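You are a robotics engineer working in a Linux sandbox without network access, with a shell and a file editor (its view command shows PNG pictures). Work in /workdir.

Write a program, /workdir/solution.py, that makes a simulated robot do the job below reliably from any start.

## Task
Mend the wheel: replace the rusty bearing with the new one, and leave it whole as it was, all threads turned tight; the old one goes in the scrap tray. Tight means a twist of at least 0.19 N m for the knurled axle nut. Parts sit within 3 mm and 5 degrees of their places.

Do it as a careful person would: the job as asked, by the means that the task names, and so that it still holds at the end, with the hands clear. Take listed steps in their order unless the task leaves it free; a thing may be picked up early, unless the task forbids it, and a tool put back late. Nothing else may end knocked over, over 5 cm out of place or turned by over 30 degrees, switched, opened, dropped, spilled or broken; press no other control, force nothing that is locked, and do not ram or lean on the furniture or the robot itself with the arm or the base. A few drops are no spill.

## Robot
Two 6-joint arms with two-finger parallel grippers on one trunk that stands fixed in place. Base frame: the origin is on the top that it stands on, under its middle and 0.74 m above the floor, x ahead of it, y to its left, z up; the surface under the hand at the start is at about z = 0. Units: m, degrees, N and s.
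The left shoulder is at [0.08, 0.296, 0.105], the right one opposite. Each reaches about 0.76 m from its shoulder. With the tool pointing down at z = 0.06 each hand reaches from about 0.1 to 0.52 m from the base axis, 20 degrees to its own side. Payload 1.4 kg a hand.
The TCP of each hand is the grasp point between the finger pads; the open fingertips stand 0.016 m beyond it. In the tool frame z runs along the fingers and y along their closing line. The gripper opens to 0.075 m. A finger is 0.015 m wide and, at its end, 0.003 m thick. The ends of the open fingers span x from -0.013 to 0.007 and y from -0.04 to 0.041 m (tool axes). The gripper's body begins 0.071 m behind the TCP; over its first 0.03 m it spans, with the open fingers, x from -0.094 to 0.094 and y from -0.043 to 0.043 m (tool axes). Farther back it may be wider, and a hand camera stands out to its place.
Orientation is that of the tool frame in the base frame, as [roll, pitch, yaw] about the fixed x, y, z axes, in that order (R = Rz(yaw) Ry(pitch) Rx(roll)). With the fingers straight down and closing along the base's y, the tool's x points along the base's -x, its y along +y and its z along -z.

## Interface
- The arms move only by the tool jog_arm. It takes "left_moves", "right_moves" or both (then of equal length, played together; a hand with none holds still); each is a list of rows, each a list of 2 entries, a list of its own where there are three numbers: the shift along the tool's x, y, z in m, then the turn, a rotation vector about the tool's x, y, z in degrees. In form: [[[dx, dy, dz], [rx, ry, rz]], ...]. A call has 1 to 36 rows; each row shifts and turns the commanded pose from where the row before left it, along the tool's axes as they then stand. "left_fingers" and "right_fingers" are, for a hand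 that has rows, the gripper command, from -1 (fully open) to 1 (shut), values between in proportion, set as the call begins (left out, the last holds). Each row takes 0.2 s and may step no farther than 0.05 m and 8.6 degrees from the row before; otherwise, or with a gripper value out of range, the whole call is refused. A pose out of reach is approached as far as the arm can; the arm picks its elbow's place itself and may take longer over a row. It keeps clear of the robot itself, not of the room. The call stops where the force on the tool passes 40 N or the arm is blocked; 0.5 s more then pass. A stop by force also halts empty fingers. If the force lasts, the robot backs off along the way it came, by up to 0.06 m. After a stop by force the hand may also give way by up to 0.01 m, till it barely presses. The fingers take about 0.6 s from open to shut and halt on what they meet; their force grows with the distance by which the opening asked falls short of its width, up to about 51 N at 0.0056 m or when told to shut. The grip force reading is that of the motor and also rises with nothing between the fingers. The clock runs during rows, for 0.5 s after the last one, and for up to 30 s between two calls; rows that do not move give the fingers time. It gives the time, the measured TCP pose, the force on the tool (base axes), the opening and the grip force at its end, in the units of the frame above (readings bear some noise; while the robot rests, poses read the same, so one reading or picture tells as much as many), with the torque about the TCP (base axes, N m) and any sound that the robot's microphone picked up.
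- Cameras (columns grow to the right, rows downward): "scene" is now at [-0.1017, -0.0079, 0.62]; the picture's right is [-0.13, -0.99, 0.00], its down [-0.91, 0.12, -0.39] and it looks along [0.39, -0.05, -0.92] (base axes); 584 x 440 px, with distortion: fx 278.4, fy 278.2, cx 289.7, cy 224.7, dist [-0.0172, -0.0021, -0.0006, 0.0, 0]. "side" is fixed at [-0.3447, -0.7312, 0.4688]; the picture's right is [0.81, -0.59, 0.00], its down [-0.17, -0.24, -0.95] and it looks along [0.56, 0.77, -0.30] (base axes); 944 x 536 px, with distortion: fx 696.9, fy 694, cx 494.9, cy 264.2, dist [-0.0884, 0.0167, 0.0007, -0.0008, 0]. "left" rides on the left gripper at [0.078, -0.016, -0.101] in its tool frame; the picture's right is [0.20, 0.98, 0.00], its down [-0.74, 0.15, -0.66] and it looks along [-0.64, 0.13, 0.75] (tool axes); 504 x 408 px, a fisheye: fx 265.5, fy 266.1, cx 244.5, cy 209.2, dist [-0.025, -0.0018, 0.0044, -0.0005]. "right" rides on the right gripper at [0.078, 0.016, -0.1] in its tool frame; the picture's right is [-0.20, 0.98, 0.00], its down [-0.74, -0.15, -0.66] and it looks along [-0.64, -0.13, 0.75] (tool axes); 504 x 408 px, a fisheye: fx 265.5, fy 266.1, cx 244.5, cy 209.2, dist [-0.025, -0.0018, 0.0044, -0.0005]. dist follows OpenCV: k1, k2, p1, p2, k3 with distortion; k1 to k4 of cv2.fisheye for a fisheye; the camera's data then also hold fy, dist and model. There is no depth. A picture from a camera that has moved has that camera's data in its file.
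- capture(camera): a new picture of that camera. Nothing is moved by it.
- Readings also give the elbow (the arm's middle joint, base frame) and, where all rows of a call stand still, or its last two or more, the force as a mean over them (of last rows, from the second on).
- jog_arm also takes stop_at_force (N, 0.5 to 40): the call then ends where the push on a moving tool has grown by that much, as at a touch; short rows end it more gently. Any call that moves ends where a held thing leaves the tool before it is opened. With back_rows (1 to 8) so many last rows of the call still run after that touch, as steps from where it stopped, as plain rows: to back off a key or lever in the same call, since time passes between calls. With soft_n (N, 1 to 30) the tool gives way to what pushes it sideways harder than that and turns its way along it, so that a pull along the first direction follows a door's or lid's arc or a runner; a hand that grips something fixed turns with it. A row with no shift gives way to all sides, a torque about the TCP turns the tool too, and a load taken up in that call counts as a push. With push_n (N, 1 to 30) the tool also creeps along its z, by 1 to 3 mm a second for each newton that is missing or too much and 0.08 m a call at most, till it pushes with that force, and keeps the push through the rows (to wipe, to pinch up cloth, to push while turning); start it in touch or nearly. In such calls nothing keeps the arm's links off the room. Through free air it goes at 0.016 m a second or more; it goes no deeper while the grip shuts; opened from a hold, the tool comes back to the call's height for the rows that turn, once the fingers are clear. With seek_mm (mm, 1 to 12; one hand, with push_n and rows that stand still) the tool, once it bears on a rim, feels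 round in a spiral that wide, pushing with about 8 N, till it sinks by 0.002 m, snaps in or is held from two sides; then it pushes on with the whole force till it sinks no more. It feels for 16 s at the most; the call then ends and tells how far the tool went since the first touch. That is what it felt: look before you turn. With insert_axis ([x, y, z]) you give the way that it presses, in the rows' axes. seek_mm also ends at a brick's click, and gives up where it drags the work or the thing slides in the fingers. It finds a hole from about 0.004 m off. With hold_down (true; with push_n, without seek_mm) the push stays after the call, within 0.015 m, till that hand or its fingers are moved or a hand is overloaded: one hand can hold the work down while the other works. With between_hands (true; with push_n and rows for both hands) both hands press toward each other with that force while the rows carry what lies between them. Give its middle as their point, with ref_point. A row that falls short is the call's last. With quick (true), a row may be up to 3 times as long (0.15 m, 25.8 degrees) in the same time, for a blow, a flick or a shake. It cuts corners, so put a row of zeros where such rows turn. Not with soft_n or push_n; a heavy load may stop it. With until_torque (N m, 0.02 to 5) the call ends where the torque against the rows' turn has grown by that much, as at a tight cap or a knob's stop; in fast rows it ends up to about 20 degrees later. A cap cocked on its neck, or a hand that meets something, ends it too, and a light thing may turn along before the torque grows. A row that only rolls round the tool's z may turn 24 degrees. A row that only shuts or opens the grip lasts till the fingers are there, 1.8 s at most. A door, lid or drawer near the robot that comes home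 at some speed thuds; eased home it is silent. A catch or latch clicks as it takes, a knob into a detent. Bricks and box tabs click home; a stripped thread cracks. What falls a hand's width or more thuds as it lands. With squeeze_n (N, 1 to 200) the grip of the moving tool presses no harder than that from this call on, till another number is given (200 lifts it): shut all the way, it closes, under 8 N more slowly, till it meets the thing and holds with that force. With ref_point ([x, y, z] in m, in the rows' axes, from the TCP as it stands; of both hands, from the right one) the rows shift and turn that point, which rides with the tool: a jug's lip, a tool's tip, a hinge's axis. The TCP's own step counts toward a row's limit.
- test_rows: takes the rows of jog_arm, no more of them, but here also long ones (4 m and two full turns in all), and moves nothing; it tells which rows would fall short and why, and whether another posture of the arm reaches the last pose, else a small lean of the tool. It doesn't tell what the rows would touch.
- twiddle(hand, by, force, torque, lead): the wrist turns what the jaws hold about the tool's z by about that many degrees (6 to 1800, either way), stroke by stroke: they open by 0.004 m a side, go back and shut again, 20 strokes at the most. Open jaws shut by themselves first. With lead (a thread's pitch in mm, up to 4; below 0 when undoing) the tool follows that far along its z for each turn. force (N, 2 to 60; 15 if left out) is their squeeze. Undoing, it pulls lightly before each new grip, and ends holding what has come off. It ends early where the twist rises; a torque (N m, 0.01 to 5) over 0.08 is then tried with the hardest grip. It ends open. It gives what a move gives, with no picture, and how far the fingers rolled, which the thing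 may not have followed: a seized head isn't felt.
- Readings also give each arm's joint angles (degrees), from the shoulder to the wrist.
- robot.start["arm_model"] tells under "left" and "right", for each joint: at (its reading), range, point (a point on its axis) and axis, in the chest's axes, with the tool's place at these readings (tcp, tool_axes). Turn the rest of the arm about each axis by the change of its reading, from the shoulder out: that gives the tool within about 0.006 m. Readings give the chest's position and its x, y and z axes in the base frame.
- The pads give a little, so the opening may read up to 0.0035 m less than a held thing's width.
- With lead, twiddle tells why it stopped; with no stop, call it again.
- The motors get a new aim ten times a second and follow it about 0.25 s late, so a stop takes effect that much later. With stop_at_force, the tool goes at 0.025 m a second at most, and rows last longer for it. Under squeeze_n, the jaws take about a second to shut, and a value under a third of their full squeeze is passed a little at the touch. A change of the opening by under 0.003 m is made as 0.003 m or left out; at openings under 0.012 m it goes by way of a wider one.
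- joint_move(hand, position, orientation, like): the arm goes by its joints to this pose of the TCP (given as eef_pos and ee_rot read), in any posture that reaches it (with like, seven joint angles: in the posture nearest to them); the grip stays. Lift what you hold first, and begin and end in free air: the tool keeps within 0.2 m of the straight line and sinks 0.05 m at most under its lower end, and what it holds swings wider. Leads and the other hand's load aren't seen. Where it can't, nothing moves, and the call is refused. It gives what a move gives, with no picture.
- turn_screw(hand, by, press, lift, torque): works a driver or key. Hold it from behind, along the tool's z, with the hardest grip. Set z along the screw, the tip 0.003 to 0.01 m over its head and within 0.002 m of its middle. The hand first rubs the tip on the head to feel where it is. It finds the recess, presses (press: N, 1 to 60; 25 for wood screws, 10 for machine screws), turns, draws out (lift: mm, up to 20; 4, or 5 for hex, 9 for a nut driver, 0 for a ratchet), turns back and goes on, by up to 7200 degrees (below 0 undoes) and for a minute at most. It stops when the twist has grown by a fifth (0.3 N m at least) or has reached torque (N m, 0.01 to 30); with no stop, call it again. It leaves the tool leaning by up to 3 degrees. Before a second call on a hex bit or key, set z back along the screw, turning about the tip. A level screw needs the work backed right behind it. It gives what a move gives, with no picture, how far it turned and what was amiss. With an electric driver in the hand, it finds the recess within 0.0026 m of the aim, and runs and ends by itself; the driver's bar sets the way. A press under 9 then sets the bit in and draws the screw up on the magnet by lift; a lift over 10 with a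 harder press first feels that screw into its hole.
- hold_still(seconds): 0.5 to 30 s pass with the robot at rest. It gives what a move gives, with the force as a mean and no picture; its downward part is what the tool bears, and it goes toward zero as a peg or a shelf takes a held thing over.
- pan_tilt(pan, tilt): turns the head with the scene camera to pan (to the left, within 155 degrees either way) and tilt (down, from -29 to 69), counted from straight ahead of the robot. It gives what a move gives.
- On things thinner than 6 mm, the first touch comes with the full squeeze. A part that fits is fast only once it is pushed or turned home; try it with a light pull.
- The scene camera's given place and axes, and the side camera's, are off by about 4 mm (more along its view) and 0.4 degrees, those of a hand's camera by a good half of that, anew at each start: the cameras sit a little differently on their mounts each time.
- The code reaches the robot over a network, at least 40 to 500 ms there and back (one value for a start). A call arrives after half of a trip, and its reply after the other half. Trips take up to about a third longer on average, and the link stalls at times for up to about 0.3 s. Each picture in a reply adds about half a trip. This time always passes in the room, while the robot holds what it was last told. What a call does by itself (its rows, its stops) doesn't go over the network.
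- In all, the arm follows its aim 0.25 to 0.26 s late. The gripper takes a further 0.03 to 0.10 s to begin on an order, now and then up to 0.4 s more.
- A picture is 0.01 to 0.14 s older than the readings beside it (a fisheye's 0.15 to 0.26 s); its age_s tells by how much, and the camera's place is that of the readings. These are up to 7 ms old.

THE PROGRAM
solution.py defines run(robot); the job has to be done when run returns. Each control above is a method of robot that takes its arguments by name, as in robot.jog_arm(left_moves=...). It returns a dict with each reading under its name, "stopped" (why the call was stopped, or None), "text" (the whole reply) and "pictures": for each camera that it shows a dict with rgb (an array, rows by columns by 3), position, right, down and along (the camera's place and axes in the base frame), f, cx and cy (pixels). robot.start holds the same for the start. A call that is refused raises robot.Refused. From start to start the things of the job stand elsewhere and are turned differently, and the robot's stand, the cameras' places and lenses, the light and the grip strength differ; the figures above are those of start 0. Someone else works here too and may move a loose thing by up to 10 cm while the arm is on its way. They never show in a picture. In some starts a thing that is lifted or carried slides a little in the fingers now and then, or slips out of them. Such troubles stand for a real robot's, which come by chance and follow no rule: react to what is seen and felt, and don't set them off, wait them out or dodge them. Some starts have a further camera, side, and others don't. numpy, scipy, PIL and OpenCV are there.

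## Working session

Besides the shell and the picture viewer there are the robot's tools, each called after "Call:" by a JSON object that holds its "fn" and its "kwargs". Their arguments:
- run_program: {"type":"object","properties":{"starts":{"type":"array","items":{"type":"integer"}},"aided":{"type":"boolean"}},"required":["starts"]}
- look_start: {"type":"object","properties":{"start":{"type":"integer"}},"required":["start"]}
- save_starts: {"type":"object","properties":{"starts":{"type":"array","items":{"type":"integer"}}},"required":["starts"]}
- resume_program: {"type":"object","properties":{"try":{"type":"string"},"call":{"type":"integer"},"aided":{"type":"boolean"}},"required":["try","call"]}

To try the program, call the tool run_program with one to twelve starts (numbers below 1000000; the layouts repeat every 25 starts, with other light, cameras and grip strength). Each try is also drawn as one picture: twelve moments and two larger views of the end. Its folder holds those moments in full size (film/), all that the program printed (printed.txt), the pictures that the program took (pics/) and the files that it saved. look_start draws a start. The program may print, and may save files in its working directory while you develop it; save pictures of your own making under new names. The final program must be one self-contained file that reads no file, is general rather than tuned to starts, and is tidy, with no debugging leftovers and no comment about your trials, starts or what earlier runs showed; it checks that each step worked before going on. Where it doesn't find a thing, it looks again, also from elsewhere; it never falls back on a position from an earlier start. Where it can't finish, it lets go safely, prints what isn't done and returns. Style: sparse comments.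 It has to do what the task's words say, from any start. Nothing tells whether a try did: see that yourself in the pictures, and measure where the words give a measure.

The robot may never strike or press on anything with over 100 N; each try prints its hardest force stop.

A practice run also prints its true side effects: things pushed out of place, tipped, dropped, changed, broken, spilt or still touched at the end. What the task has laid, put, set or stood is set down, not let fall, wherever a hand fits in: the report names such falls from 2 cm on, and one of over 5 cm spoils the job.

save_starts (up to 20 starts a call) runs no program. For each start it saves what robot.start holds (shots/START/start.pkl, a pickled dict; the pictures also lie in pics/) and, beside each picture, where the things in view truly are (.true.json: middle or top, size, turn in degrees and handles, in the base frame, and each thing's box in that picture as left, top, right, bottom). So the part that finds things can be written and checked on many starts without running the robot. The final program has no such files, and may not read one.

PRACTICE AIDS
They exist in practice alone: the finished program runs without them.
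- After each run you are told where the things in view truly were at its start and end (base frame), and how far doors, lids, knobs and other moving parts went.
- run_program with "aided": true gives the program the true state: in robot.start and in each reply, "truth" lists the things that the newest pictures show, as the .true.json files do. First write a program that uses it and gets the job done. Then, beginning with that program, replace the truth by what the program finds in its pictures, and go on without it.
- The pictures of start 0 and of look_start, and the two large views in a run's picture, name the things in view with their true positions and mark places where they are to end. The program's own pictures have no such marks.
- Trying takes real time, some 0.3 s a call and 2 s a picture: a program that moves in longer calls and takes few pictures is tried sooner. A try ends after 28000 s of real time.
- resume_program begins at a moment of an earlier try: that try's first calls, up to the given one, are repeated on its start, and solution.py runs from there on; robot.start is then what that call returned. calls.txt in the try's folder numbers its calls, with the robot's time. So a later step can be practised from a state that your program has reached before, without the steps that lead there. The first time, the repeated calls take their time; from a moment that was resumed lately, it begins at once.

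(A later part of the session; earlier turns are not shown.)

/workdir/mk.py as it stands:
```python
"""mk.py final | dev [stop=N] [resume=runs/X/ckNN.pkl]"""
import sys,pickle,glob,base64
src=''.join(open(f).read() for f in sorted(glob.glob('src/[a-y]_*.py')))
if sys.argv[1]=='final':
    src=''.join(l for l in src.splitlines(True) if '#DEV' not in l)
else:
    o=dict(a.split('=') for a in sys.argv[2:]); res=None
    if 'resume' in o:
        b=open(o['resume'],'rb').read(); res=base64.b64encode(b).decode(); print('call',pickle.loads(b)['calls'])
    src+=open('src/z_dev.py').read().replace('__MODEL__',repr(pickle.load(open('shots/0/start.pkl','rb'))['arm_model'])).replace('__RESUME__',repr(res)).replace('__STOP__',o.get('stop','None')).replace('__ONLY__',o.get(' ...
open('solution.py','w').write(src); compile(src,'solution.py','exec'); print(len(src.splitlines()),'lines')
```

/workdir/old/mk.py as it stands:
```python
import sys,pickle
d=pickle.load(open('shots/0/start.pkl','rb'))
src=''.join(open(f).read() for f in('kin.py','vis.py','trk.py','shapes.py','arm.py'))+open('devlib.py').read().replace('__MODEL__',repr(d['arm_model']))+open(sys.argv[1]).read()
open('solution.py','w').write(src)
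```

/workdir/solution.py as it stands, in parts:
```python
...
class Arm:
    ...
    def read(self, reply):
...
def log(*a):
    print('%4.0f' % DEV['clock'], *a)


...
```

Call:
{"fn": "run_program", "kwargs": {"starts": [101,102,104,106,108,109,111,112,114,115,120,121]}}

```text
start 101: the program ran to its end; ended at 1030 s after 496 calls; force stops 0; side effects: none; picture: runs/053_start101/film.png
truly, at the start (base frame, m): bearing middle [0.114, -0.097, 0.008], turned 160.0 degrees; sack truck wheel middle [0.165, 0.05, 0.071], turned -90.0 degrees; bearing middle [0.165, 0.05, 0.1], turned -90.0 degrees; spacer collar middle [0.165, 0.05, 0.113], turned -90.0 degrees; knurled axle nut middle [0.165, 0.05, 0.127], turned -90.0 degrees; hub cap middle [0.165, 0.05, 0.144], turned -90.0 degrees; scrap tray inside top [0.26, -0.22, 0.004], turned -90.0 degrees; scrap tray middle [0.26, -0.22, 0.018], turned -90.0 degrees; leaflet middle [0.448, 0.114, 0.133], turned -80.0 degrees; deadbolt middle [0.665, -0.01, 0.01], turned -11.0 degrees
truly, at the end (base frame, m): bearing middle [0.165, 0.05, 0.042], turned 91.0 degrees; sack truck wheel middle [0.165, 0.05, 0.071], turned -89.0 degrees; bearing middle [0.165, 0.05, 0.1], turned -69.0 degrees; spacer collar middle [0.165, 0.05, 0.113], turned -88.0 degrees; knurled axle nut middle [0.165, 0.05, 0.127], turned -6.0 degrees; hub cap middle [0.165, 0.05, 0.144], turned -89.0 degrees; rusty bearing middle [0.259, -0.221, 0.012], turned -42.0 degrees; scrap tray inside top [0.26, -0.22, 0.004], turned -90.0 degrees; scrap tray middle [0.26, -0.22, 0.018], turned -90.0 degrees
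truly, parts that move: way bar (green end pushed in: it drives in; red: o slides from -5 (shut) to 5 (open) mm: 5 at the start, 5 to 5 on the way, 5 at the end; electric cross screwdriver shaft turns from 0 (shut) to 360 (open) degrees: -0 at the start, -0 to -0 on the way, -0 at the end
The wheel is mended.

start 102: the program ran to its end; ended at 978 s after 507 calls; force stops 0; side effects: none; picture: runs/053_start102/film.png
truly, at the start (base frame, m): bearing middle [0.111, -0.098, 0.008], turned -143.0 degrees; sack truck wheel middle [0.165, 0.05, 0.071], turned -90.0 degrees; bearing middle [0.165, 0.05, 0.1], turned -90.0 degrees; spacer collar middle [0.165, 0.05, 0.113], turned -90.0 degrees; knurled axle nut middle [0.165, 0.05, 0.127], turned -90.0 degrees; hub cap middle [0.165, 0.05, 0.144], turned -90.0 degrees; scrap tray inside top [0.26, -0.22, 0.004], turned -90.0 degrees; scrap tray middle [0.26, -0.22, 0.018], turned -90.0 degrees; leaflet middle [0.466, 0.005, 0.133], turned -87.0 degrees; deadbolt middle [0.665, -0.01, 0.01], turned -11.0 degrees
truly, at the end (base frame, m): bearing middle [0.165, 0.05, 0.042], turned 148.0 degrees; sack truck wheel middle [0.164, 0.05, 0.071], turned -90.0 degrees; bearing middle [0.165, 0.05, 0.1], turned -80.0 degrees; spacer collar middle [0.165, 0.05, 0.113], turned -90.0 degrees; knurled axle nut middle [0.165, 0.05, 0.127], turned -117.0 degrees; hub cap middle [0.165, 0.05, 0.144], turned -88.0 degrees; rusty bearing middle [0.259, -0.225, 0.012], turned -45.0 degrees; scrap tray inside top [0.26, -0.22, 0.004], turned -90.0 degrees; scrap tray middle [0.26, -0.22, 0.018], turned -90.0 degrees; bolt keep middle [0.315, 0.75, 0.012], turned -86.0 degrees; leaflet middle [0.466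, 0.005, 0.133], turned -87.0 degrees
truly, parts that move: way bar (green end pushed in: it drives in; red: o slides from -5 (shut) to 5 (open) mm: 5 at the start, 5 to 5 on the way, 5 at the end; electric cross screwdriver shaft turns from 0 (shut) to 360 (open) degrees: -0 at the start, -0 to -0 on the way, -0 at the end
The wheel is mended.

start 104: the program ran to its end; ended at 1071 s after 538 calls; force stops 0; side effects: none; picture: runs/053_start104/film.png
truly, at the start (base frame, m): bearing middle [0.198, -0.062, 0.008], turned 34.0 degrees; sack truck wheel middle [0.165, 0.05, 0.071], turned -90.0 degrees; bearing middle [0.165, 0.05, 0.1], turned -90.0 degrees; spacer collar middle [0.165, 0.05, 0.113], turned -90.0 degrees; knurled axle nut middle [0.165, 0.05, 0.127], turned -90.0 degrees; hub cap middle [0.165, 0.05, 0.144], turned -90.0 degrees; scrap tray inside top [0.26, -0.22, 0.004], turned -90.0 degrees; scrap tray middle [0.26, -0.22, 0.018], turned -90.0 degrees; leaflet middle [0.443, 0.101, 0.133], turned -77.0 degrees; deadbolt middle [0.665, -0.01, 0.01], turned -11.0 degrees
truly, at the end (base frame, m): bearing middle [0.165, 0.05, 0.042], turned 0.0 degrees; sack truck wheel middle [0.165, 0.05, 0.071], turned -89.0 degrees; bearing middle [0.165, 0.05, 0.1], turned -90.0 degrees; spacer collar middle [0.165, 0.05, 0.113], turned -89.0 degrees; knurled axle nut middle [0.165, 0.05, 0.127], turned -67.0 degrees; hub cap middle [0.165, 0.05, 0.144], turned -83.0 degrees; rusty bearing middle [0.262, -0.225, 0.012], turned -42.0 degrees; scrap tray inside top [0.26, -0.22, 0.004], turned -90.0 degrees; scrap tray middle [0.26, -0.22, 0.018], turned -90.0 degrees; bolt keep middle [0.315, 0.75, 0.012], turned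 -86.0 degrees
truly, parts that move: way bar (green end pushed in: it drives in; red: o slides from -5 (shut) to 5 (open) mm: 5 at the start, 5 to 5 on the way, 5 at the end; electric cross screwdriver shaft turns from 0 (shut) to 360 (open) degrees: -0 at the start, -0 to -0 on the way, -0 at the end
The wheel is mended.

start 106: the program ran to its end; ended at 1036 s after 502 calls; force stops 0; side effects: none; picture: runs/053_start106/film.png
truly, at the start (base frame, m): bearing middle [0.245, -0.038, 0.008], turned -126.0 degrees; sack truck wheel middle [0.165, 0.05, 0.071], turned -90.0 degrees; bearing middle [0.165, 0.05, 0.1], turned -90.0 degrees; spacer collar middle [0.165, 0.05, 0.113], turned -90.0 degrees; knurled axle nut middle [0.165, 0.05, 0.127], turned -90.0 degrees; hub cap middle [0.165, 0.05, 0.144], turned -90.0 degrees; scrap tray inside top [0.26, -0.22, 0.004], turned -90.0 degrees; scrap tray middle [0.26, -0.22, 0.018], turned -90.0 degrees; leaflet middle [0.459, 0.046, 0.133], turned -94.0 degrees; deadbolt middle [0.665, -0.01, 0.01], turned -11.0 degrees
truly, at the end (base frame, m): sack truck wheel middle [0.165, 0.049, 0.071], turned -90.0 degrees; bearing middle [0.165, 0.05, 0.1], turned -89.0 degrees; spacer collar middle [0.165, 0.05, 0.113], turned -91.0 degrees; knurled axle nut middle [0.165, 0.05, 0.127], turned -24.0 degrees; hub cap middle [0.165, 0.05, 0.144], turned -90.0 degrees; rusty bearing middle [0.261, -0.214, 0.012], turned -135.0 degrees; scrap tray inside top [0.261, -0.219, 0.004], turned -90.0 degrees; scrap tray middle [0.261, -0.219, 0.018], turned -90.0 degrees; bolt keep middle [0.315, 0.75, 0.012], turned -86.0 degrees; leaflet middle [0.459, 0.046, 0.133], turned -94.0 degrees
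truly, parts that move: way bar (green end pushed in: it drives in; red: o slides from -5 (shut) to 5 (open) mm: 5 at the start, 5 to 5 on the way, 5 at the end; electric cross screwdriver shaft turns from 0 (shut) to 360 (open) degrees: -0 at the start, -0 to -0 on the way, -0 at the end
The wheel is mended.

start 108: the program ran to its end; ended at 1053 s after 539 calls; force stops 0; side effects: none; picture: runs/053_start108/film.png
truly, at the start (base frame, m): bearing middle [0.158, -0.128, 0.008], turned 120.0 degrees; sack truck wheel middle [0.165, 0.05, 0.071], turned -90.0 degrees; bearing middle [0.165, 0.05, 0.1], turned -90.0 degrees; spacer collar middle [0.165, 0.05, 0.113], turned -90.0 degrees; knurled axle nut middle [0.165, 0.05, 0.127], turned -90.0 degrees; hub cap middle [0.165, 0.05, 0.144], turned -90.0 degrees; scrap tray inside top [0.26, -0.22, 0.004], turned -90.0 degrees; scrap tray middle [0.26, -0.22, 0.018], turned -90.0 degrees; leaflet middle [0.474, 0.081, 0.133], turned -96.0 degrees; deadbolt middle [0.665, -0.01, 0.01], turned -11.0 degrees
truly, at the end (base frame, m): bearing middle [0.165, 0.05, 0.042], turned -61.0 degrees; sack truck wheel middle [0.165, 0.05, 0.071], turned -84.0 degrees; bearing middle [0.165, 0.05, 0.1], turned -88.0 degrees; spacer collar middle [0.165, 0.05, 0.113], turned -90.0 degrees; knurled axle nut middle [0.165, 0.05, 0.127], turned -77.0 degrees; hub cap middle [0.165, 0.05, 0.144], turned -90.0 degrees; rusty bearing middle [0.258, -0.224, 0.012], turned -42.0 degrees; scrap tray inside top [0.26, -0.22, 0.004], turned -90.0 degrees; scrap tray middle [0.26, -0.22, 0.018], turned -90.0 degrees; bolt keep middle [0.315, 0.75, 0.012], turned -86.0 degrees
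truly, parts that move: way bar (green end pushed in: it drives in; red: o slides from -5 (shut) to 5 (open) mm: 5 at the start, 5 to 5 on the way, 5 at the end; electric cross screwdriver shaft turns from 0 (shut) to 360 (open) degrees: -0 at the start, -0 to -0 on the way, -0 at the end
rusty bearing: the rusty bearing slipped out
The wheel is mended.

start 109: the program ran to its end; ended at 1089 s after 520 calls; force stops 0; side effects: none; picture: runs/053_start109/film.png
truly, at the start (base frame, m): bearing middle [0.169, -0.07, 0.008], turned -69.0 degrees; sack truck wheel middle [0.165, 0.05, 0.071], turned -90.0 degrees; bearing middle [0.165, 0.05, 0.1], turned -90.0 degrees; spacer collar middle [0.165, 0.05, 0.113], turned -90.0 degrees; knurled axle nut middle [0.165, 0.05, 0.127], turned -90.0 degrees; hub cap middle [0.165, 0.05, 0.144], turned -90.0 degrees; scrap tray inside top [0.26, -0.22, 0.004], turned -90.0 degrees; scrap tray middle [0.26, -0.22, 0.018], turned -90.0 degrees; leaflet middle [0.436, 0.118, 0.133], turned -84.0 degrees; deadbolt middle [0.665, -0.01, 0.01], turned -11.0 degrees
truly, at the end (base frame, m): bearing middle [0.165, 0.05, 0.042], turned 102.0 degrees; sack truck wheel middle [0.165, 0.05, 0.071], turned -90.0 degrees; bearing middle [0.165, 0.05, 0.1], turned -90.0 degrees; spacer collar middle [0.165, 0.05, 0.113], turned -89.0 degrees; knurled axle nut middle [0.165, 0.05, 0.127], turned -44.0 degrees; hub cap middle [0.165, 0.05, 0.144], turned -82.0 degrees; rusty bearing middle [0.257, -0.223, 0.012], turned -40.0 degrees; scrap tray inside top [0.26, -0.22, 0.004], turned -90.0 degrees; scrap tray middle [0.26, -0.22, 0.018], turned -90.0 degrees; bolt keep middle [0.315, 0.75, 0.012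], turned -86.0 degrees
truly, parts that move: way bar (green end pushed in: it drives in; red: o slides from -5 (shut) to 5 (open) mm: 5 at the start, 5 to 5 on the way, 5 at the end; electric cross screwdriver shaft turns from 0 (shut) to 360 (open) degrees: -0 at the start, -0 to -0 on the way, -0 at the end
new bearing: the new bearing slipped out
The wheel is mended.

start 111: the program ran to its end; ended at 1018 s after 541 calls; force stops 0; side effects: none; picture: runs/053_start111/film.png
truly, at the start (base frame, m): bearing middle [0.249, -0.055, 0.008], turned -153.0 degrees; sack truck wheel middle [0.165, 0.05, 0.071], turned -90.0 degrees; bearing middle [0.165, 0.05, 0.1], turned -90.0 degrees; spacer collar middle [0.165, 0.05, 0.113], turned -90.0 degrees; knurled axle nut middle [0.165, 0.05, 0.127], turned -90.0 degrees; hub cap middle [0.165, 0.05, 0.144], turned -90.0 degrees; scrap tray inside top [0.26, -0.22, 0.004], turned -90.0 degrees; scrap tray middle [0.26, -0.22, 0.018], turned -90.0 degrees; leaflet middle [0.429, 0.111, 0.133], turned -99.0 degrees; deadbolt middle [0.665, -0.01, 0.01], turned -11.0 degrees
truly, at the end (base frame, m): bearing middle [0.165, 0.05, 0.042], turned 140.0 degrees; sack truck wheel middle [0.165, 0.05, 0.071], turned -90.0 degrees; bearing middle [0.165, 0.05, 0.1], turned -90.0 degrees; spacer collar middle [0.165, 0.05, 0.113], turned -91.0 degrees; knurled axle nut middle [0.165, 0.05, 0.127], turned -94.0 degrees; hub cap middle [0.165, 0.05, 0.144], turned -91.0 degrees; rusty bearing middle [0.254, -0.223, 0.012], turned -57.0 degrees; scrap tray inside top [0.26, -0.22, 0.004], turned -90.0 degrees; scrap tray middle [0.26, -0.22, 0.018], turned -90.0 degrees; bolt keep middle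 [0.315, 0.75, 0.012], turned -86.0 degrees
truly, parts that move: way bar (green end pushed in: it drives in; red: o slides from -5 (shut) to 5 (open) mm: 5 at the start, 5 to 5 on the way, 5 at the end; electric cross screwdriver shaft turns from 0 (shut) to 360 (open) degrees: -0 at the start, -0 to -0 on the way, -0 at the end
rusty bearing: the rusty bearing slipped out
The wheel is mended.

start 112: the program ran to its end; ended at 1009 s after 505 calls; force stops 0; side effects: none; picture: runs/053_start112/film.png
truly, at the start (base frame, m): bearing middle [0.274, -0.05, 0.008], turned 133.0 degrees; sack truck wheel middle [0.165, 0.1, 0.071], turned -90.0 degrees; bearing middle [0.165, 0.1, 0.1], turned -90.0 degrees; spacer collar middle [0.165, 0.1, 0.113], turned -90.0 degrees; knurled axle nut middle [0.165, 0.1, 0.127], turned -90.0 degrees; hub cap middle [0.165, 0.1, 0.144], turned -90.0 degrees; scrap tray inside top [0.26, -0.17, 0.004], turned -90.0 degrees; leaflet middle [0.444, 0.143, 0.133], turned -88.0 degrees; scrap tray middle [0.26, -0.17, 0.018], turned -90.0 degrees
truly, at the end (base frame, m): sack truck wheel middle [0.165, 0.1, 0.071], turned -90.0 degrees; bearing middle [0.165, 0.1, 0.1], turned -71.0 degrees; spacer collar middle [0.165, 0.1, 0.113], turned -91.0 degrees; knurled axle nut middle [0.165, 0.1, 0.127], turned -49.0 degrees; hub cap middle [0.165, 0.1, 0.144], turned -91.0 degrees; rusty bearing middle [0.258, -0.173, 0.012], turned -43.0 degrees; scrap tray inside top [0.26, -0.17, 0.004], turned -90.0 degrees; scrap tray middle [0.26, -0.17, 0.018], turned -90.0 degrees; bolt keep middle [0.315, 0.8, 0.012], turned -86.0 degrees; leaflet middle [0.444, 0.143, 0.133], turned -88.0 degrees
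truly, parts that move: way bar (green end pushed in: it drives in; red: o slides from -5 (shut) to 5 (open) mm: 5 at the start, 5 to 5 on the way, 5 at the end; electric cross screwdriver shaft turns from 0 (shut) to 360 (open) degrees: -0 at the start, -0 to -0 on the way, -0 at the end
The wheel is mended.

start 114: the program ran to its end; ended at 1031 s after 512 calls; force stops 0; side effects: none; picture: runs/053_start114/film.png
truly, at the start (base frame, m): bearing middle [0.11, -0.102, 0.008], turned 122.0 degrees; sack truck wheel middle [0.165, 0.05, 0.071], turned -90.0 degrees; bearing middle [0.165, 0.05, 0.1], turned -90.0 degrees; spacer collar middle [0.165, 0.05, 0.113], turned -90.0 degrees; knurled axle nut middle [0.165, 0.05, 0.127], turned -90.0 degrees; hub cap middle [0.165, 0.05, 0.144], turned -90.0 degrees; scrap tray inside top [0.26, -0.22, 0.004], turned -90.0 degrees; scrap tray middle [0.26, -0.22, 0.018], turned -90.0 degrees; leaflet middle [0.487, -0.048, 0.133], turned -89.0 degrees; deadbolt middle [0.665, -0.01, 0.01], turned -11.0 degrees
truly, at the end (base frame, m): bearing middle [0.165, 0.05, 0.042], turned 52.0 degrees; sack truck wheel middle [0.165, 0.05, 0.071], turned -89.0 degrees; bearing middle [0.165, 0.05, 0.1], turned -83.0 degrees; spacer collar middle [0.165, 0.05, 0.113], turned -89.0 degrees; knurled axle nut middle [0.165, 0.05, 0.127], turned -80.0 degrees; hub cap middle [0.165, 0.05, 0.144], turned -91.0 degrees; rusty bearing middle [0.254, -0.225, 0.012], turned -44.0 degrees; scrap tray inside top [0.26, -0.22, 0.004], turned -90.0 degrees; scrap tray middle [0.26, -0.22, 0.018], turned -90.0 degrees; leaflet middle [0.487, -0.048, 0.133], turned -89.0 degrees; bolt keep middle [0.315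, 0.75, 0.012], turned -86.0 degrees
truly, parts that move: way bar (green end pushed in: it drives in; red: o slides from -5 (shut) to 5 (open) mm: 5 at the start, 5 to 5 on the way, 5 at the end; electric cross screwdriver shaft turns from 0 (shut) to 360 (open) degrees: -0 at the start, -0 to -0 on the way, -0 at the end
The wheel is mended.

start 115: the program ran to its end; ended at 983 s after 492 calls; force stops 0; side effects: none; picture: runs/053_start115/film.png
truly, at the start (base frame, m): bearing middle [0.133, -0.099, 0.008], turned -135.0 degrees; sack truck wheel middle [0.165, 0.05, 0.071], turned -90.0 degrees; bearing middle [0.165, 0.05, 0.1], turned -90.0 degrees; spacer collar middle [0.165, 0.05, 0.113], turned -90.0 degrees; knurled axle nut middle [0.165, 0.05, 0.127], turned -90.0 degrees; hub cap middle [0.165, 0.05, 0.144], turned -90.0 degrees; scrap tray inside top [0.26, -0.22, 0.004], turned -90.0 degrees; scrap tray middle [0.26, -0.22, 0.018], turned -90.0 degrees; leaflet middle [0.488, 0.015, 0.133], turned -90.0 degrees
truly, at the end (base frame, m): bearing middle [0.165, 0.05, 0.042], turned 161.0 degrees; sack truck wheel middle [0.165, 0.049, 0.071], turned -90.0 degrees; bearing middle [0.165, 0.05, 0.1], turned -89.0 degrees; spacer collar middle [0.165, 0.05, 0.113], turned -91.0 degrees; knurled axle nut middle [0.165, 0.05, 0.127], turned -32.0 degrees; hub cap middle [0.165, 0.05, 0.144], turned -90.0 degrees; rusty bearing middle [0.256, -0.221, 0.012], turned -41.0 degrees; scrap tray inside top [0.26, -0.22, 0.004], turned -90.0 degrees; scrap tray middle [0.26, -0.22, 0.018], turned -90.0 degrees; bolt keep middle [0.315, 0.75, 0.012], turned -86.0 degrees; leaflet middle [0.488, 0.015, 0.133], turned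 -90.0 degrees
truly, parts that move: electric cross screwdriver shaft turns from 0 (shut) to 360 (open) degrees: -0 at the start, -0 to -0 on the way, -0 at the end; way bar (green end pushed in: it drives in; red: o slides from -5 (shut) to 5 (open) mm: 5 at the start, 5 to 5 on the way, 5 at the end
The wheel is mended.

start 120: the program ran to its end; ended at 1051 s after 496 calls; force stops 0; side effects: none; picture: runs/053_start120/film.png
truly, at the start (base frame, m): bearing middle [0.142, -0.122, 0.008], turned -156.0 degrees; sack truck wheel middle [0.165, 0.05, 0.071], turned -90.0 degrees; bearing middle [0.165, 0.05, 0.1], turned -90.0 degrees; spacer collar middle [0.165, 0.05, 0.113], turned -90.0 degrees; knurled axle nut middle [0.165, 0.05, 0.127], turned -90.0 degrees; hub cap middle [0.165, 0.05, 0.144], turned -90.0 degrees; scrap tray inside top [0.26, -0.22, 0.004], turned -90.0 degrees; scrap tray middle [0.26, -0.22, 0.018], turned -90.0 degrees; leaflet middle [0.46, 0.113, 0.133], turned -87.0 degrees; deadbolt middle [0.665, -0.01, 0.01], turned -11.0 degrees
truly, at the end (base frame, m): bearing middle [0.165, 0.05, 0.042], turned 104.0 degrees; sack truck wheel middle [0.165, 0.05, 0.071], turned -90.0 degrees; bearing middle [0.165, 0.05, 0.1], turned -90.0 degrees; spacer collar middle [0.165, 0.05, 0.113], turned -90.0 degrees; knurled axle nut middle [0.165, 0.05, 0.127], turned -30.0 degrees; hub cap middle [0.165, 0.05, 0.144], turned -90.0 degrees; rusty bearing middle [0.251, -0.223, 0.012], turned -40.0 degrees; scrap tray inside top [0.26, -0.22, 0.004], turned -90.0 degrees; scrap tray middle [0.26, -0.22, 0.018], turned -90.0 degrees; bolt keep middle [0.315, 0.75, 0.012], turned -86.0 degrees
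truly, parts that move: way bar (green end pushed in: it drives in; red: o slides from -5 (shut) to 5 (open) mm: 5 at the start, 5 to 5 on the way, 5 at the end; electric cross screwdriver shaft turns from 0 (shut) to 360 (open) degrees: -0 at the start, -0 to -0 on the way, -0 at the end
The wheel is mended.

start 121: the program ran to its end; ended at 1179 s after 528 calls; force stops 0; side effects: none; picture: runs/053_start121/film.png
truly, at the start (base frame, m): bearing middle [0.182, -0.126, 0.008], turned 97.0 degrees; sack truck wheel middle [0.165, 0.0, 0.071], turned -90.0 degrees; bearing middle [0.165, 0.0, 0.1], turned -90.0 degrees; spacer collar middle [0.165, 0.0, 0.113], turned -90.0 degrees; knurled axle nut middle [0.165, 0.0, 0.127], turned -90.0 degrees; hub cap middle [0.165, 0.0, 0.144], turned -90.0 degrees; scrap tray inside top [0.26, -0.27, 0.004], turned -90.0 degrees; scrap tray middle [0.26, -0.27, 0.018], turned -90.0 degrees; leaflet middle [0.446, 0.089, 0.133], turned -87.0 degrees; deadbolt middle [0.665, -0.06, 0.01], turned -11.0 degrees; bolt keep middle [0.315, 0.7, 0.012], turned -86.0 degrees
truly, at the end (base frame, m): bearing middle [0.165, 0.0, 0.042], turned -129.0 degrees; sack truck wheel middle [0.165, -0.001, 0.071], turned -89.0 degrees; bearing middle [0.165, 0.0, 0.1], turned -90.0 degrees; spacer collar middle [0.165, 0.0, 0.113], turned -90.0 degrees; knurled axle nut middle [0.165, 0.0, 0.127], turned -83.0 degrees; hub cap middle [0.165, 0.0, 0.144], turned -90.0 degrees; rusty bearing middle [0.256, -0.272, 0.012], turned -37.0 degrees; scrap tray inside top [0.26, -0.27, 0.004], turned -90.0 degrees; scrap tray middle [0.26, -0.27, 0.018], turned -90.0 degrees; bolt keep middle [0.315, 0.7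, 0.012], turned -86.0 degrees; lock cover middle [0.305, 0.84, 0.007], turned -90.0 degrees; leaflet middle [0.446, 0.089, 0.133], turned -87.0 degrees
truly, parts that move: way bar (green end pushed in: it drives in; red: o slides from -5 (shut) to 5 (open) mm: 5 at the start, 5 to 5 on the way, 5 at the end; electric cross screwdriver shaft turns from 0 (shut) to 360 (open) degrees: -0 at the start, -0 to -0 on the way, -0 at the end
The wheel is mended.
```

```bash
cd /workdir && cp -r src old/src_053 && python3 mk.py final && cp solution.py old/final_053.py && python3 - <<'E'
import re,glob
for f in sorted(glob.glob('runs/053_*/log.txt')):
    t=open(f).read()
    tw=[float(x) for x in re.findall(r'tighten \S+ twist (\S+)',t)]
    big=[]
    for m in re.finditer(r'fit (new bearing|cap|nut|collar|outer bearing|wheel|rusty bearing) q=(\S+) \[([^\]]*)\]',t):
        v=[float(x) for x in m.group(3).split()]
        if (v[0]**2+v[1]**2)**.5>15: big.append((m.group(1),m.group(2),round(v[0]),round(v[1])))
    print(f[5:18],'twist max',max(tw),len(tw),'press',re.findall(r'press (\d+)',t)[-1:],'stirs',t.count('stirred'),'heard',re.findall(r'heard: (\w+)',t),'sweeps',t.count('sweep'),big)
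E
```

```text
1592 lines
053_start101/ twist max 0.64 8 press ['12'] stirs 0 heard ['pop', 'snap', 'snap'] sweeps 0 [('new bearing', '0.86', -19, -2)]
053_start102/ twist max 0.69 17 press ['12'] stirs 0 heard ['pop', 'snap', 'snap'] sweeps 0 []
053_start104/ twist max 0.65 11 press ['12'] stirs 0 heard ['pop', 'snap', 'snap'] sweeps 0 [('cap', '0.99', -23, -86)]
053_start106/ twist max 0.63 12 press ['12'] stirs 0 heard ['pop', 'snap', 'snap'] sweeps 0 []
053_start108/ twist max 0.67 14 press ['12'] stirs 0 heard ['pop', 'snap', 'snap'] sweeps 0 []
053_start109/ twist max 0.81 9 press ['12'] stirs 0 heard ['pop', 'snap', 'snap'] sweeps 1 [('cap', '1.00', 15, -1)]
053_start111/ twist max 0.71 6 press ['12'] stirs 0 heard ['pop', 'snap', 'snap'] sweeps 0 [('new bearing', '0.86', -91, -35)]
053_start112/ twist max 0.62 10 press ['12'] stirs 0 heard ['pop', 'snap', 'snap'] sweeps 0 []
053_start114/ twist max 0.65 14 press ['12'] stirs 0 heard ['pop', 'snap', 'snap'] sweeps 0 []
053_start115/ twist max 0.9 5 press ['12'] stirs 0 heard ['pop', 'snap', 'snap'] sweeps 0 []
053_start120/ twist max 0.69 3 press ['12'] stirs 1 heard ['pop', 'snap', 'snap'] sweeps 0 []
053_start121/ twist max 0.63 7 press ['12'] stirs 0 heard ['pop', 'snap', 'snap'] sweeps 0 []
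```

View /workdir/runs/053_start106/film.png

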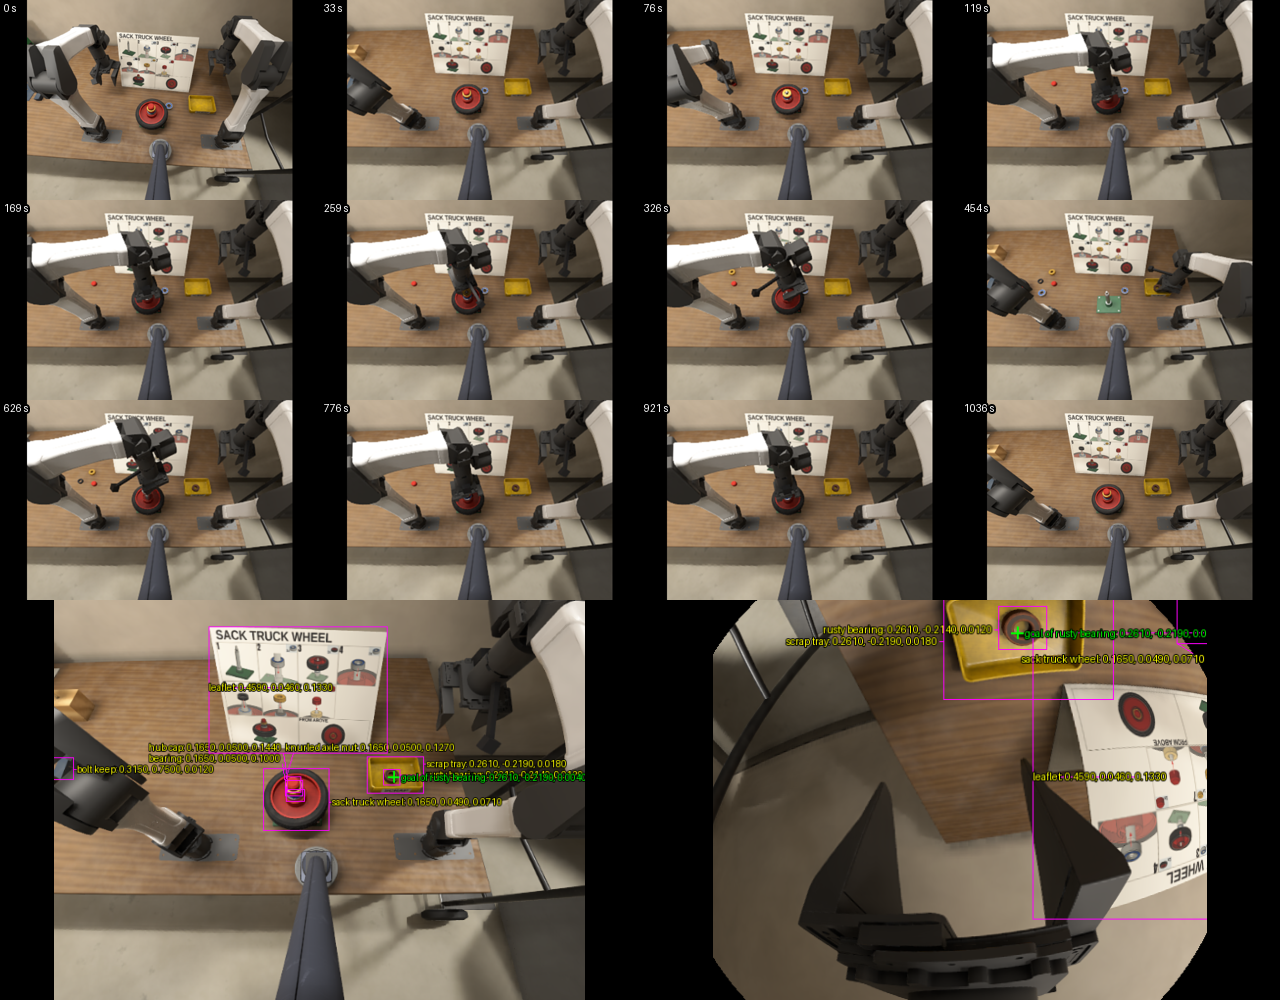

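```bash
cd /workdir && python3 mk.py dev undo=15,16,17,18
```

```text
1760 lines
```

Call:
{"fn": "run_program", "kwargs": {"starts": [126,128,130,132,135,138,141,144], "aided": true}}

```text
start 126: the program ran to its end; ended at 1196 s after 745 calls; force stops 0; side effects: none; picture: runs/054_start126/film.png
truly, at the start (base frame, m): bearing middle [0.114, -0.097, 0.008], turned 160.0 degrees; sack truck wheel middle [0.165, 0.05, 0.071], turned -90.0 degrees; bearing middle [0.165, 0.05, 0.1], turned -90.0 degrees; spacer collar middle [0.165, 0.05, 0.113], turned -90.0 degrees; knurled axle nut middle [0.165, 0.05, 0.127], turned -90.0 degrees; hub cap middle [0.165, 0.05, 0.144], turned -90.0 degrees; scrap tray inside top [0.26, -0.22, 0.004], turned -90.0 degrees; scrap tray middle [0.26, -0.22, 0.018], turned -90.0 degrees; leaflet middle [0.448, 0.114, 0.133], turned -80.0 degrees; deadbolt middle [0.665, -0.01, 0.01], turned -11.0 degrees
truly, at the end (base frame, m): sack truck wheel middle [0.165, 0.049, 0.071], turned -90.0 degrees; bearing middle [0.165, 0.05, 0.1], turned -166.0 degrees; spacer collar middle [0.165, 0.05, 0.113], turned -89.0 degrees; knurled axle nut middle [0.165, 0.05, 0.127], turned 15.0 degrees; hub cap middle [0.165, 0.05, 0.144], turned -94.0 degrees; rusty bearing middle [0.263, -0.223, 0.012], turned -42.0 degrees; scrap tray inside top [0.26, -0.22, 0.004], turned -90.0 degrees; scrap tray middle [0.26, -0.22, 0.018], turned -90.0 degrees; bolt keep middle [0.315, 0.75, 0.012], turned -86.0 degrees
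truly, parts that move: way bar (green end pushed in: it drives in; red: o slides from -5 (shut) to 5 (open) mm: 5 at the start, 5 to 5 on the way, 5 at the end; electric cross screwdriver shaft turns from 0 (shut) to 360 (open) degrees: -0 at the start, -0 to -0 on the way, -0 at the end
outer bearing: test drop
collar: test drop
nut: test drop
cap: test drop
The wheel is mended.

start 128: the program ran to its end; ended at 1363 s after 847 calls; force stops 0; side effects: none; picture: runs/054_start128/film.png
truly, at the start (base frame, m): bearing middle [0.121, -0.193, 0.008], turned 81.0 degrees; sack truck wheel middle [0.165, 0.0, 0.071], turned -90.0 degrees; bearing middle [0.165, 0.0, 0.1], turned -90.0 degrees; spacer collar middle [0.165, 0.0, 0.113], turned -90.0 degrees; knurled axle nut middle [0.165, 0.0, 0.127], turned -90.0 degrees; hub cap middle [0.165, 0.0, 0.144], turned -90.0 degrees; scrap tray inside top [0.26, -0.27, 0.004], turned -90.0 degrees; scrap tray middle [0.26, -0.27, 0.018], turned -90.0 degrees; leaflet middle [0.413, 0.108, 0.133], turned -85.0 degrees; deadbolt middle [0.665, -0.06, 0.01], turned -11.0 degrees; bolt keep middle [0.315, 0.7, 0.012], turned -86.0 degrees
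truly, at the end (base frame, m): sack truck wheel middle [0.165, 0.0, 0.071], turned -95.0 degrees; bearing middle [0.165, 0.0, 0.1], turned -28.0 degrees; spacer collar middle [0.165, 0.0, 0.113], turned -98.0 degrees; knurled axle nut middle [0.165, 0.0, 0.127], turned -15.0 degrees; hub cap middle [0.165, 0.0, 0.144], turned -95.0 degrees; rusty bearing middle [0.253, -0.268, 0.012], turned -37.0 degrees; scrap tray inside top [0.26, -0.27, 0.004], turned -90.0 degrees; scrap tray middle [0.26, -0.27, 0.018], turned -90.0 degrees; lock cover middle [0.305, 0.84, 0.007], turned -90.0 degrees
truly, parts that move: way bar (green end pushed in: it drives in; red: o slides from -5 (shut) to 5 (open) mm: 5 at the start, 5 to 5 on the way, 5 at the end; electric cross screwdriver shaft turns from 0 (shut) to 360 (open) degrees: -0 at the start, -0 to -0 on the way, -0 at the end
outer bearing: test drop
collar: test drop
nut: test drop
cap: test drop
The wheel is mended.

start 130: the program ran to its end; ended at 1766 s after 1058 calls; force stops 0; side effects: none; picture: runs/054_start130/film.png
truly, at the start (base frame, m): bearing middle [0.161, -0.194, 0.008], turned -138.0 degrees; sack truck wheel middle [0.165, 0.05, 0.071], turned -90.0 degrees; bearing middle [0.165, 0.05, 0.1], turned -90.0 degrees; spacer collar middle [0.165, 0.05, 0.113], turned -90.0 degrees; knurled axle nut middle [0.165, 0.05, 0.127], turned -90.0 degrees; hub cap middle [0.165, 0.05, 0.144], turned -90.0 degrees; scrap tray inside top [0.26, -0.22, 0.004], turned -90.0 degrees; leaflet middle [0.39, 0.139, 0.133], turned -95.0 degrees; scrap tray middle [0.26, -0.22, 0.018], turned -90.0 degrees; deadbolt middle [0.665, -0.01, 0.01], turned -11.0 degrees
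truly, at the end (base frame, m): bearing middle [0.165, 0.05, 0.042], turned -110.0 degrees; sack truck wheel middle [0.165, 0.05, 0.071], turned -82.0 degrees; bearing middle [0.165, 0.05, 0.1], turned -122.0 degrees; spacer collar middle [0.165, 0.05, 0.113], turned 33.0 degrees; knurled axle nut middle [0.165, 0.05, 0.127], turned -58.0 degrees; hub cap middle [0.165, 0.05, 0.144], turned -63.0 degrees; rusty bearing middle [0.253, -0.221, 0.012], turned -42.0 degrees; scrap tray inside top [0.26, -0.22, 0.004], turned -90.0 degrees; scrap tray middle [0.26, -0.22, 0.018], turned -90.0 degrees; bolt keep middle [0.315, 0.75, 0.012], turned -86.0 degrees; leaflet middle [0.39, 0.139, 0.133], turned -95.0 degrees
truly, parts that move: way bar (green end pushed in: it drives in; red: o slides from -5 (shut) to 5 (open) mm: 5 at the start, 5 to 5 on the way, 5 at the end; electric cross screwdriver shaft turns from 0 (shut) to 360 (open) degrees: -0 at the start, -0 to -0 on the way, -0 at the end
outer bearing: test drop
collar: test drop
nut: test drop
nut: the nut could not be picked up
cap: test drop
The wheel is mended.

start 132: the program ran to its end; ended at 1969 s after 1155 calls; force stops 0; side effects: sack truck was pushed out of place; sack truck is still touched; picture: runs/054_start132/film.png
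truly, at the start (base frame, m): bearing middle [0.09, -0.031, 0.008], turned -79.0 degrees; sack truck wheel middle [0.165, 0.1, 0.071], turned -90.0 degrees; bearing middle [0.165, 0.1, 0.1], turned -90.0 degrees; spacer collar middle [0.165, 0.1, 0.113], turned -90.0 degrees; knurled axle nut middle [0.165, 0.1, 0.127], turned -90.0 degrees; hub cap middle [0.165, 0.1, 0.144], turned -90.0 degrees; scrap tray inside top [0.26, -0.17, 0.004], turned -90.0 degrees; scrap tray middle [0.26, -0.17, 0.018], turned -90.0 degrees; leaflet middle [0.453, 0.123, 0.133], turned -83.0 degrees
truly, at the end (base frame, m): bearing middle [0.165, 0.1, 0.042], turned -137.0 degrees; sack truck wheel middle [0.165, 0.099, 0.071], turned -107.0 degrees; bearing middle [0.165, 0.1, 0.1], turned -92.0 degrees; spacer collar middle [0.165, 0.1, 0.113], turned 8.0 degrees; knurled axle nut middle [0.223, 0.147, 0.013], turned -48.0 degrees; hub cap middle [0.362, 0.415, 0.009], turned -9.0 degrees; rusty bearing middle [0.264, -0.173, 0.012], turned -52.0 degrees; scrap tray inside top [0.26, -0.17, 0.004], turned -90.0 degrees; scrap tray middle [0.26, -0.17, 0.018], turned -90.0 degrees; bolt keep middle [0.315, 0.8, 0.012], turned -86.0 degrees
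truly, parts that move: way bar (green end pushed in: it drives in; red: o slides from -5 (shut) to 5 (open) mm: 5 at the start, 5 to 5 on the way, 5 at the end; electric cross screwdriver shaft turns from 0 (shut) to 360 (open) degrees: -0 at the start, -0 to -0 on the way, -0 at the end
e
nut: stopped in row 17 (right hand): the arm was blocked; the commanded pose is now the measured one
nut: stopped in row 5 (right hand): the arm was blocked (forearm on something outside); the commande
Stopped: the nut could not be put in its place. Not done: fitting the nut, fitting the cap, clearing
stopped in row 15 (right hand): the arm was blocked; the commanded pose is now the measured one

start 135: the program ran to its end; ended at 1947 s after 1139 calls; force stops 0; side effects: none; picture: runs/054_start135/film.png
truly, at the start (base frame, m): bearing middle [0.034, -0.109, 0.008], turned 129.0 degrees; sack truck wheel middle [0.165, 0.05, 0.071], turned -90.0 degrees; bearing middle [0.165, 0.05, 0.1], turned -90.0 degrees; spacer collar middle [0.165, 0.05, 0.113], turned -90.0 degrees; knurled axle nut middle [0.165, 0.05, 0.127], turned -90.0 degrees; hub cap middle [0.165, 0.05, 0.144], turned -90.0 degrees; scrap tray inside top [0.26, -0.22, 0.004], turned -90.0 degrees; scrap tray middle [0.26, -0.22, 0.018], turned -90.0 degrees; leaflet middle [0.465, -0.029, 0.133], turned -87.0 degrees; deadbolt middle [0.665, -0.01, 0.01], turned -11.0 degrees
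truly, at the end (base frame, m): bearing middle [0.165, 0.05, 0.042], turned 86.0 degrees; sack truck wheel middle [0.166, 0.05, 0.071], turned -87.0 degrees; bearing middle [0.165, 0.05, 0.1], turned -86.0 degrees; spacer collar middle [0.299, 0.414, 0.014], turned -5.0 degrees; knurled axle nut middle [0.379, 0.445, 0.008], turned 10.0 degrees; hub cap middle [0.288, 0.4, 0.009], turned -3.0 degrees; rusty bearing middle [0.252, -0.224, 0.012], turned -42.0 degrees; scrap tray inside top [0.26, -0.22, 0.004], turned -90.0 degrees; scrap tray middle [0.26, -0.22, 0.018], turned -90.0 degrees; leaflet middle [0.465, -0.029, 0.133], turned -87.0 degrees; bolt keep middle [0.315, 0.75, 0.012], turned -86.0 degrees
truly, parts that move: way bar (green end pushed in: it drives in; red: o slides from -5 (shut) to 5 (open) mm: 5 at the start, 5 to 5 on the way, 5 at the end; electric cross screwdriver shaft turns from 0 (shut) to 360 (open) degrees: -0 at the start, -0 to -0 on the way, -0 at the end
ollar
collar: the right hand cannot get to the collar
collar: the left hand camera does not find the collar
collar: the right hand cannot get to the collar
collar: the left hand camera does not find the collar
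collar: the right hand cannot get to the collar
collar: the collar could not be picked up
Stopped: the collar could not be put in its place. Not done: fitting the collar, fitting the nut, fi

start 138: the program ran to its end; ended at 4393 s after 2010 calls; force stops 0; side effects: none; picture: runs/054_start138/film.png
truly, at the start (base frame, m): bearing middle [0.028, -0.146, 0.008], turned -109.0 degrees; sack truck wheel middle [0.165, -0.05, 0.071], turned -90.0 degrees; bearing middle [0.165, -0.05, 0.1], turned -90.0 degrees; spacer collar middle [0.165, -0.05, 0.113], turned -90.0 degrees; knurled axle nut middle [0.165, -0.05, 0.127], turned -90.0 degrees; hub cap middle [0.165, -0.05, 0.144], turned -90.0 degrees; scrap tray inside top [0.26, -0.32, 0.004], turned -90.0 degrees; scrap tray middle [0.26, -0.32, 0.018], turned -90.0 degrees; leaflet middle [0.436, 0.033, 0.133], turned -109.0 degrees; deadbolt middle [0.665, -0.11, 0.01], turned -11.0 degrees; bolt keep middle [0.315, 0.65, 0.012], turned -86.0 degrees; way bar (green end pushed in: it drives in; red: o middle [0.514, 0.713, 0.108], slid to 0.005 (shut -0.005, open 0.005); electric cross screwdriver middle [0.519, 0.713, 0.159], turned -90.0 degrees; electric cross screwdriver shaft middle [0.52, 0.713, 0.055], turned to -0.0 degrees (shut 0.0, open 360.0); door key middle [0.429, 0.735, 0.042], turned -90.0 degrees
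truly, at the end (base frame, m): bearing middle [0.165, -0.05, 0.042], turned 29.0 degrees; sack truck wheel middle [0.164, -0.05, 0.071], turned -89.0 degrees; bearing middle [0.251, 0.525, 0.021], turned 50.0 degrees; spacer collar middle [0.24, 0.448, 0.005], turned 25.0 degrees; knurled axle nut middle [0.353, 0.434, 0.008], turned 10.0 degrees; hub cap middle [0.282, 0.376, 0.009], turned 5.0 degrees; rusty bearing middle [0.257, -0.322, 0.012], turned -32.0 degrees; scrap tray inside top [0.26, -0.32, 0.004], turned -90.0 degrees; scrap tray middle [0.26, -0.32, 0.018], turned -90.0 degrees; bolt keep middle [0.315, 0.65, 0.012], turned -86.0 degrees; leaflet middle [0.436, 0.033, 0.133], turned -109.0 degrees; lock cover middle [0.305, 0.79, 0.007], turned -90.0 degrees; electric cross screwdriver middle [0.519, 0.713, 0.159], turned -90.0 degrees; way bar (green end pushed in: it drives in; red: o middle [0.514, 0.713, 0.108], slid to 0.005 (shut -0.005, open 0.005)
truly, parts that move: way bar (green end pushed in: it drives in; red: o slides from -5 (shut) to 5 (open) mm: 5 at the start, 5 to 5 on the way, 5 at the end; electric cross screwdriver shaft turns from 0 (shut) to 360 (open) degrees: -0 at the start, -0 to -0 on the way, -0 at the end
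camera does not find the outer bearing
outer bearing: the outer bearing could not be picked up
outer bearing: the left hand camera does not find the outer bearing
outer bearing: the right hand camera does not find the outer bearing
outer bearing: the left hand camera does not find the outer bearing
Stopped: the outer bearing could not be put in its place. Not done: fitting the outer bearing, fitti

start 141: the program ran to its end; ended at 1421 s after 816 calls; force stops 0; side effects: none; picture: runs/054_start141/film.png
truly, at the start (base frame, m): bearing middle [0.018, -0.125, 0.008], turned 39.0 degrees; sack truck wheel middle [0.165, 0.05, 0.071], turned -90.0 degrees; bearing middle [0.165, 0.05, 0.1], turned -90.0 degrees; spacer collar middle [0.165, 0.05, 0.113], turned -90.0 degrees; knurled axle nut middle [0.165, 0.05, 0.127], turned -90.0 degrees; hub cap middle [0.165, 0.05, 0.144], turned -90.0 degrees; scrap tray inside top [0.19, -0.098, 0.004], turned -89.0 degrees; leaflet middle [0.418, 0.129, 0.133], turned -86.0 degrees; scrap tray middle [0.19, -0.098, 0.018], turned -89.0 degrees; deadbolt middle [0.665, -0.01, 0.01], turned -11.0 degrees
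truly, at the end (base frame, m): bearing middle [0.165, 0.05, 0.042], turned 150.0 degrees; sack truck wheel middle [0.165, 0.049, 0.071], turned -89.0 degrees; bearing middle [0.165, 0.05, 0.1], turned -179.0 degrees; spacer collar middle [0.165, 0.05, 0.113], turned -90.0 degrees; knurled axle nut middle [0.165, 0.05, 0.127], turned 147.0 degrees; hub cap middle [0.165, 0.05, 0.144], turned -161.0 degrees; rusty bearing middle [0.192, -0.099, 0.012], turned -46.0 degrees; scrap tray inside top [0.19, -0.098, 0.004], turned -89.0 degrees; scrap tray middle [0.19, -0.098, 0.018], turned -89.0 degrees; bolt keep middle [0.315, 0.75, 0.012], turned -86.0 degrees
truly, parts that move: way bar (green end pushed in: it drives in; red: o slides from -5 (shut) to 5 (open) mm: 5 at the start, 5 to 5 on the way, 5 at the end; electric cross screwdriver shaft turns from 0 (shut) to 360 (open) degrees: -0 at the start, -0 to -0 on the way, -0 at the end
outer bearing: test drop
collar: test drop
nut: test drop
cap: test drop
The wheel is mended.

start 144: the program ran to its end; ended at 2066 s after 1277 calls; force stops 0; side effects: none; picture: runs/054_start144/film.png
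truly, at the start (base frame, m): bearing middle [0.116, -0.018, 0.008], turned 152.0 degrees; sack truck wheel middle [0.165, 0.1, 0.071], turned -90.0 degrees; bearing middle [0.165, 0.1, 0.1], turned -90.0 degrees; spacer collar middle [0.165, 0.1, 0.113], turned -90.0 degrees; knurled axle nut middle [0.165, 0.1, 0.127], turned -90.0 degrees; hub cap middle [0.165, 0.1, 0.144], turned -90.0 degrees; scrap tray inside top [0.26, -0.17, 0.004], turned -90.0 degrees; leaflet middle [0.396, 0.149, 0.133], turned -99.0 degrees; scrap tray middle [0.26, -0.17, 0.018], turned -90.0 degrees
truly, at the end (base frame, m): bearing middle [0.165, 0.1, 0.042], turned 104.0 degrees; sack truck wheel middle [0.164, 0.1, 0.071], turned -97.0 degrees; bearing middle [0.165, 0.1, 0.1], turned -131.0 degrees; spacer collar middle [0.197, 0.111, 0.09], turned -57.0 degrees; knurled axle nut middle [0.256, 0.436, 0.008], turned 6.0 degrees; hub cap middle [0.37, 0.482, 0.009], turned 2.0 degrees; rusty bearing middle [0.256, -0.172, 0.012], turned -40.0 degrees; scrap tray inside top [0.26, -0.17, 0.004], turned -90.0 degrees; scrap tray middle [0.26, -0.17, 0.018], turned -90.0 degrees; bolt keep middle [0.315, 0.8, 0.012], turned -86.0 degrees; leaflet middle [0.396, 0.149, 0.133], turned -99.0 degrees
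truly, parts that move: way bar (green end pushed in: it drives in; red: o slides from -5 (shut) to 5 (open) mm: 5 at the start, 5 to 5 on the way, 5 at the end; electric cross screwdriver shaft turns from 0 (shut) to 360 (open) degrees: -0 at the start, -0 to -0 on the way, -0 at the end
on something outside); the commanded pos
collar: the right hand camera does not find the collar
collar: the left hand cannot get to the collar
collar: the right hand camera does not find the collar
collar: the left hand cannot get to the collar
collar: the right hand camera does not find the collar
Stopped: the collar could not be put in its place. Not done: fitting the collar, fitting the nut, fi
```

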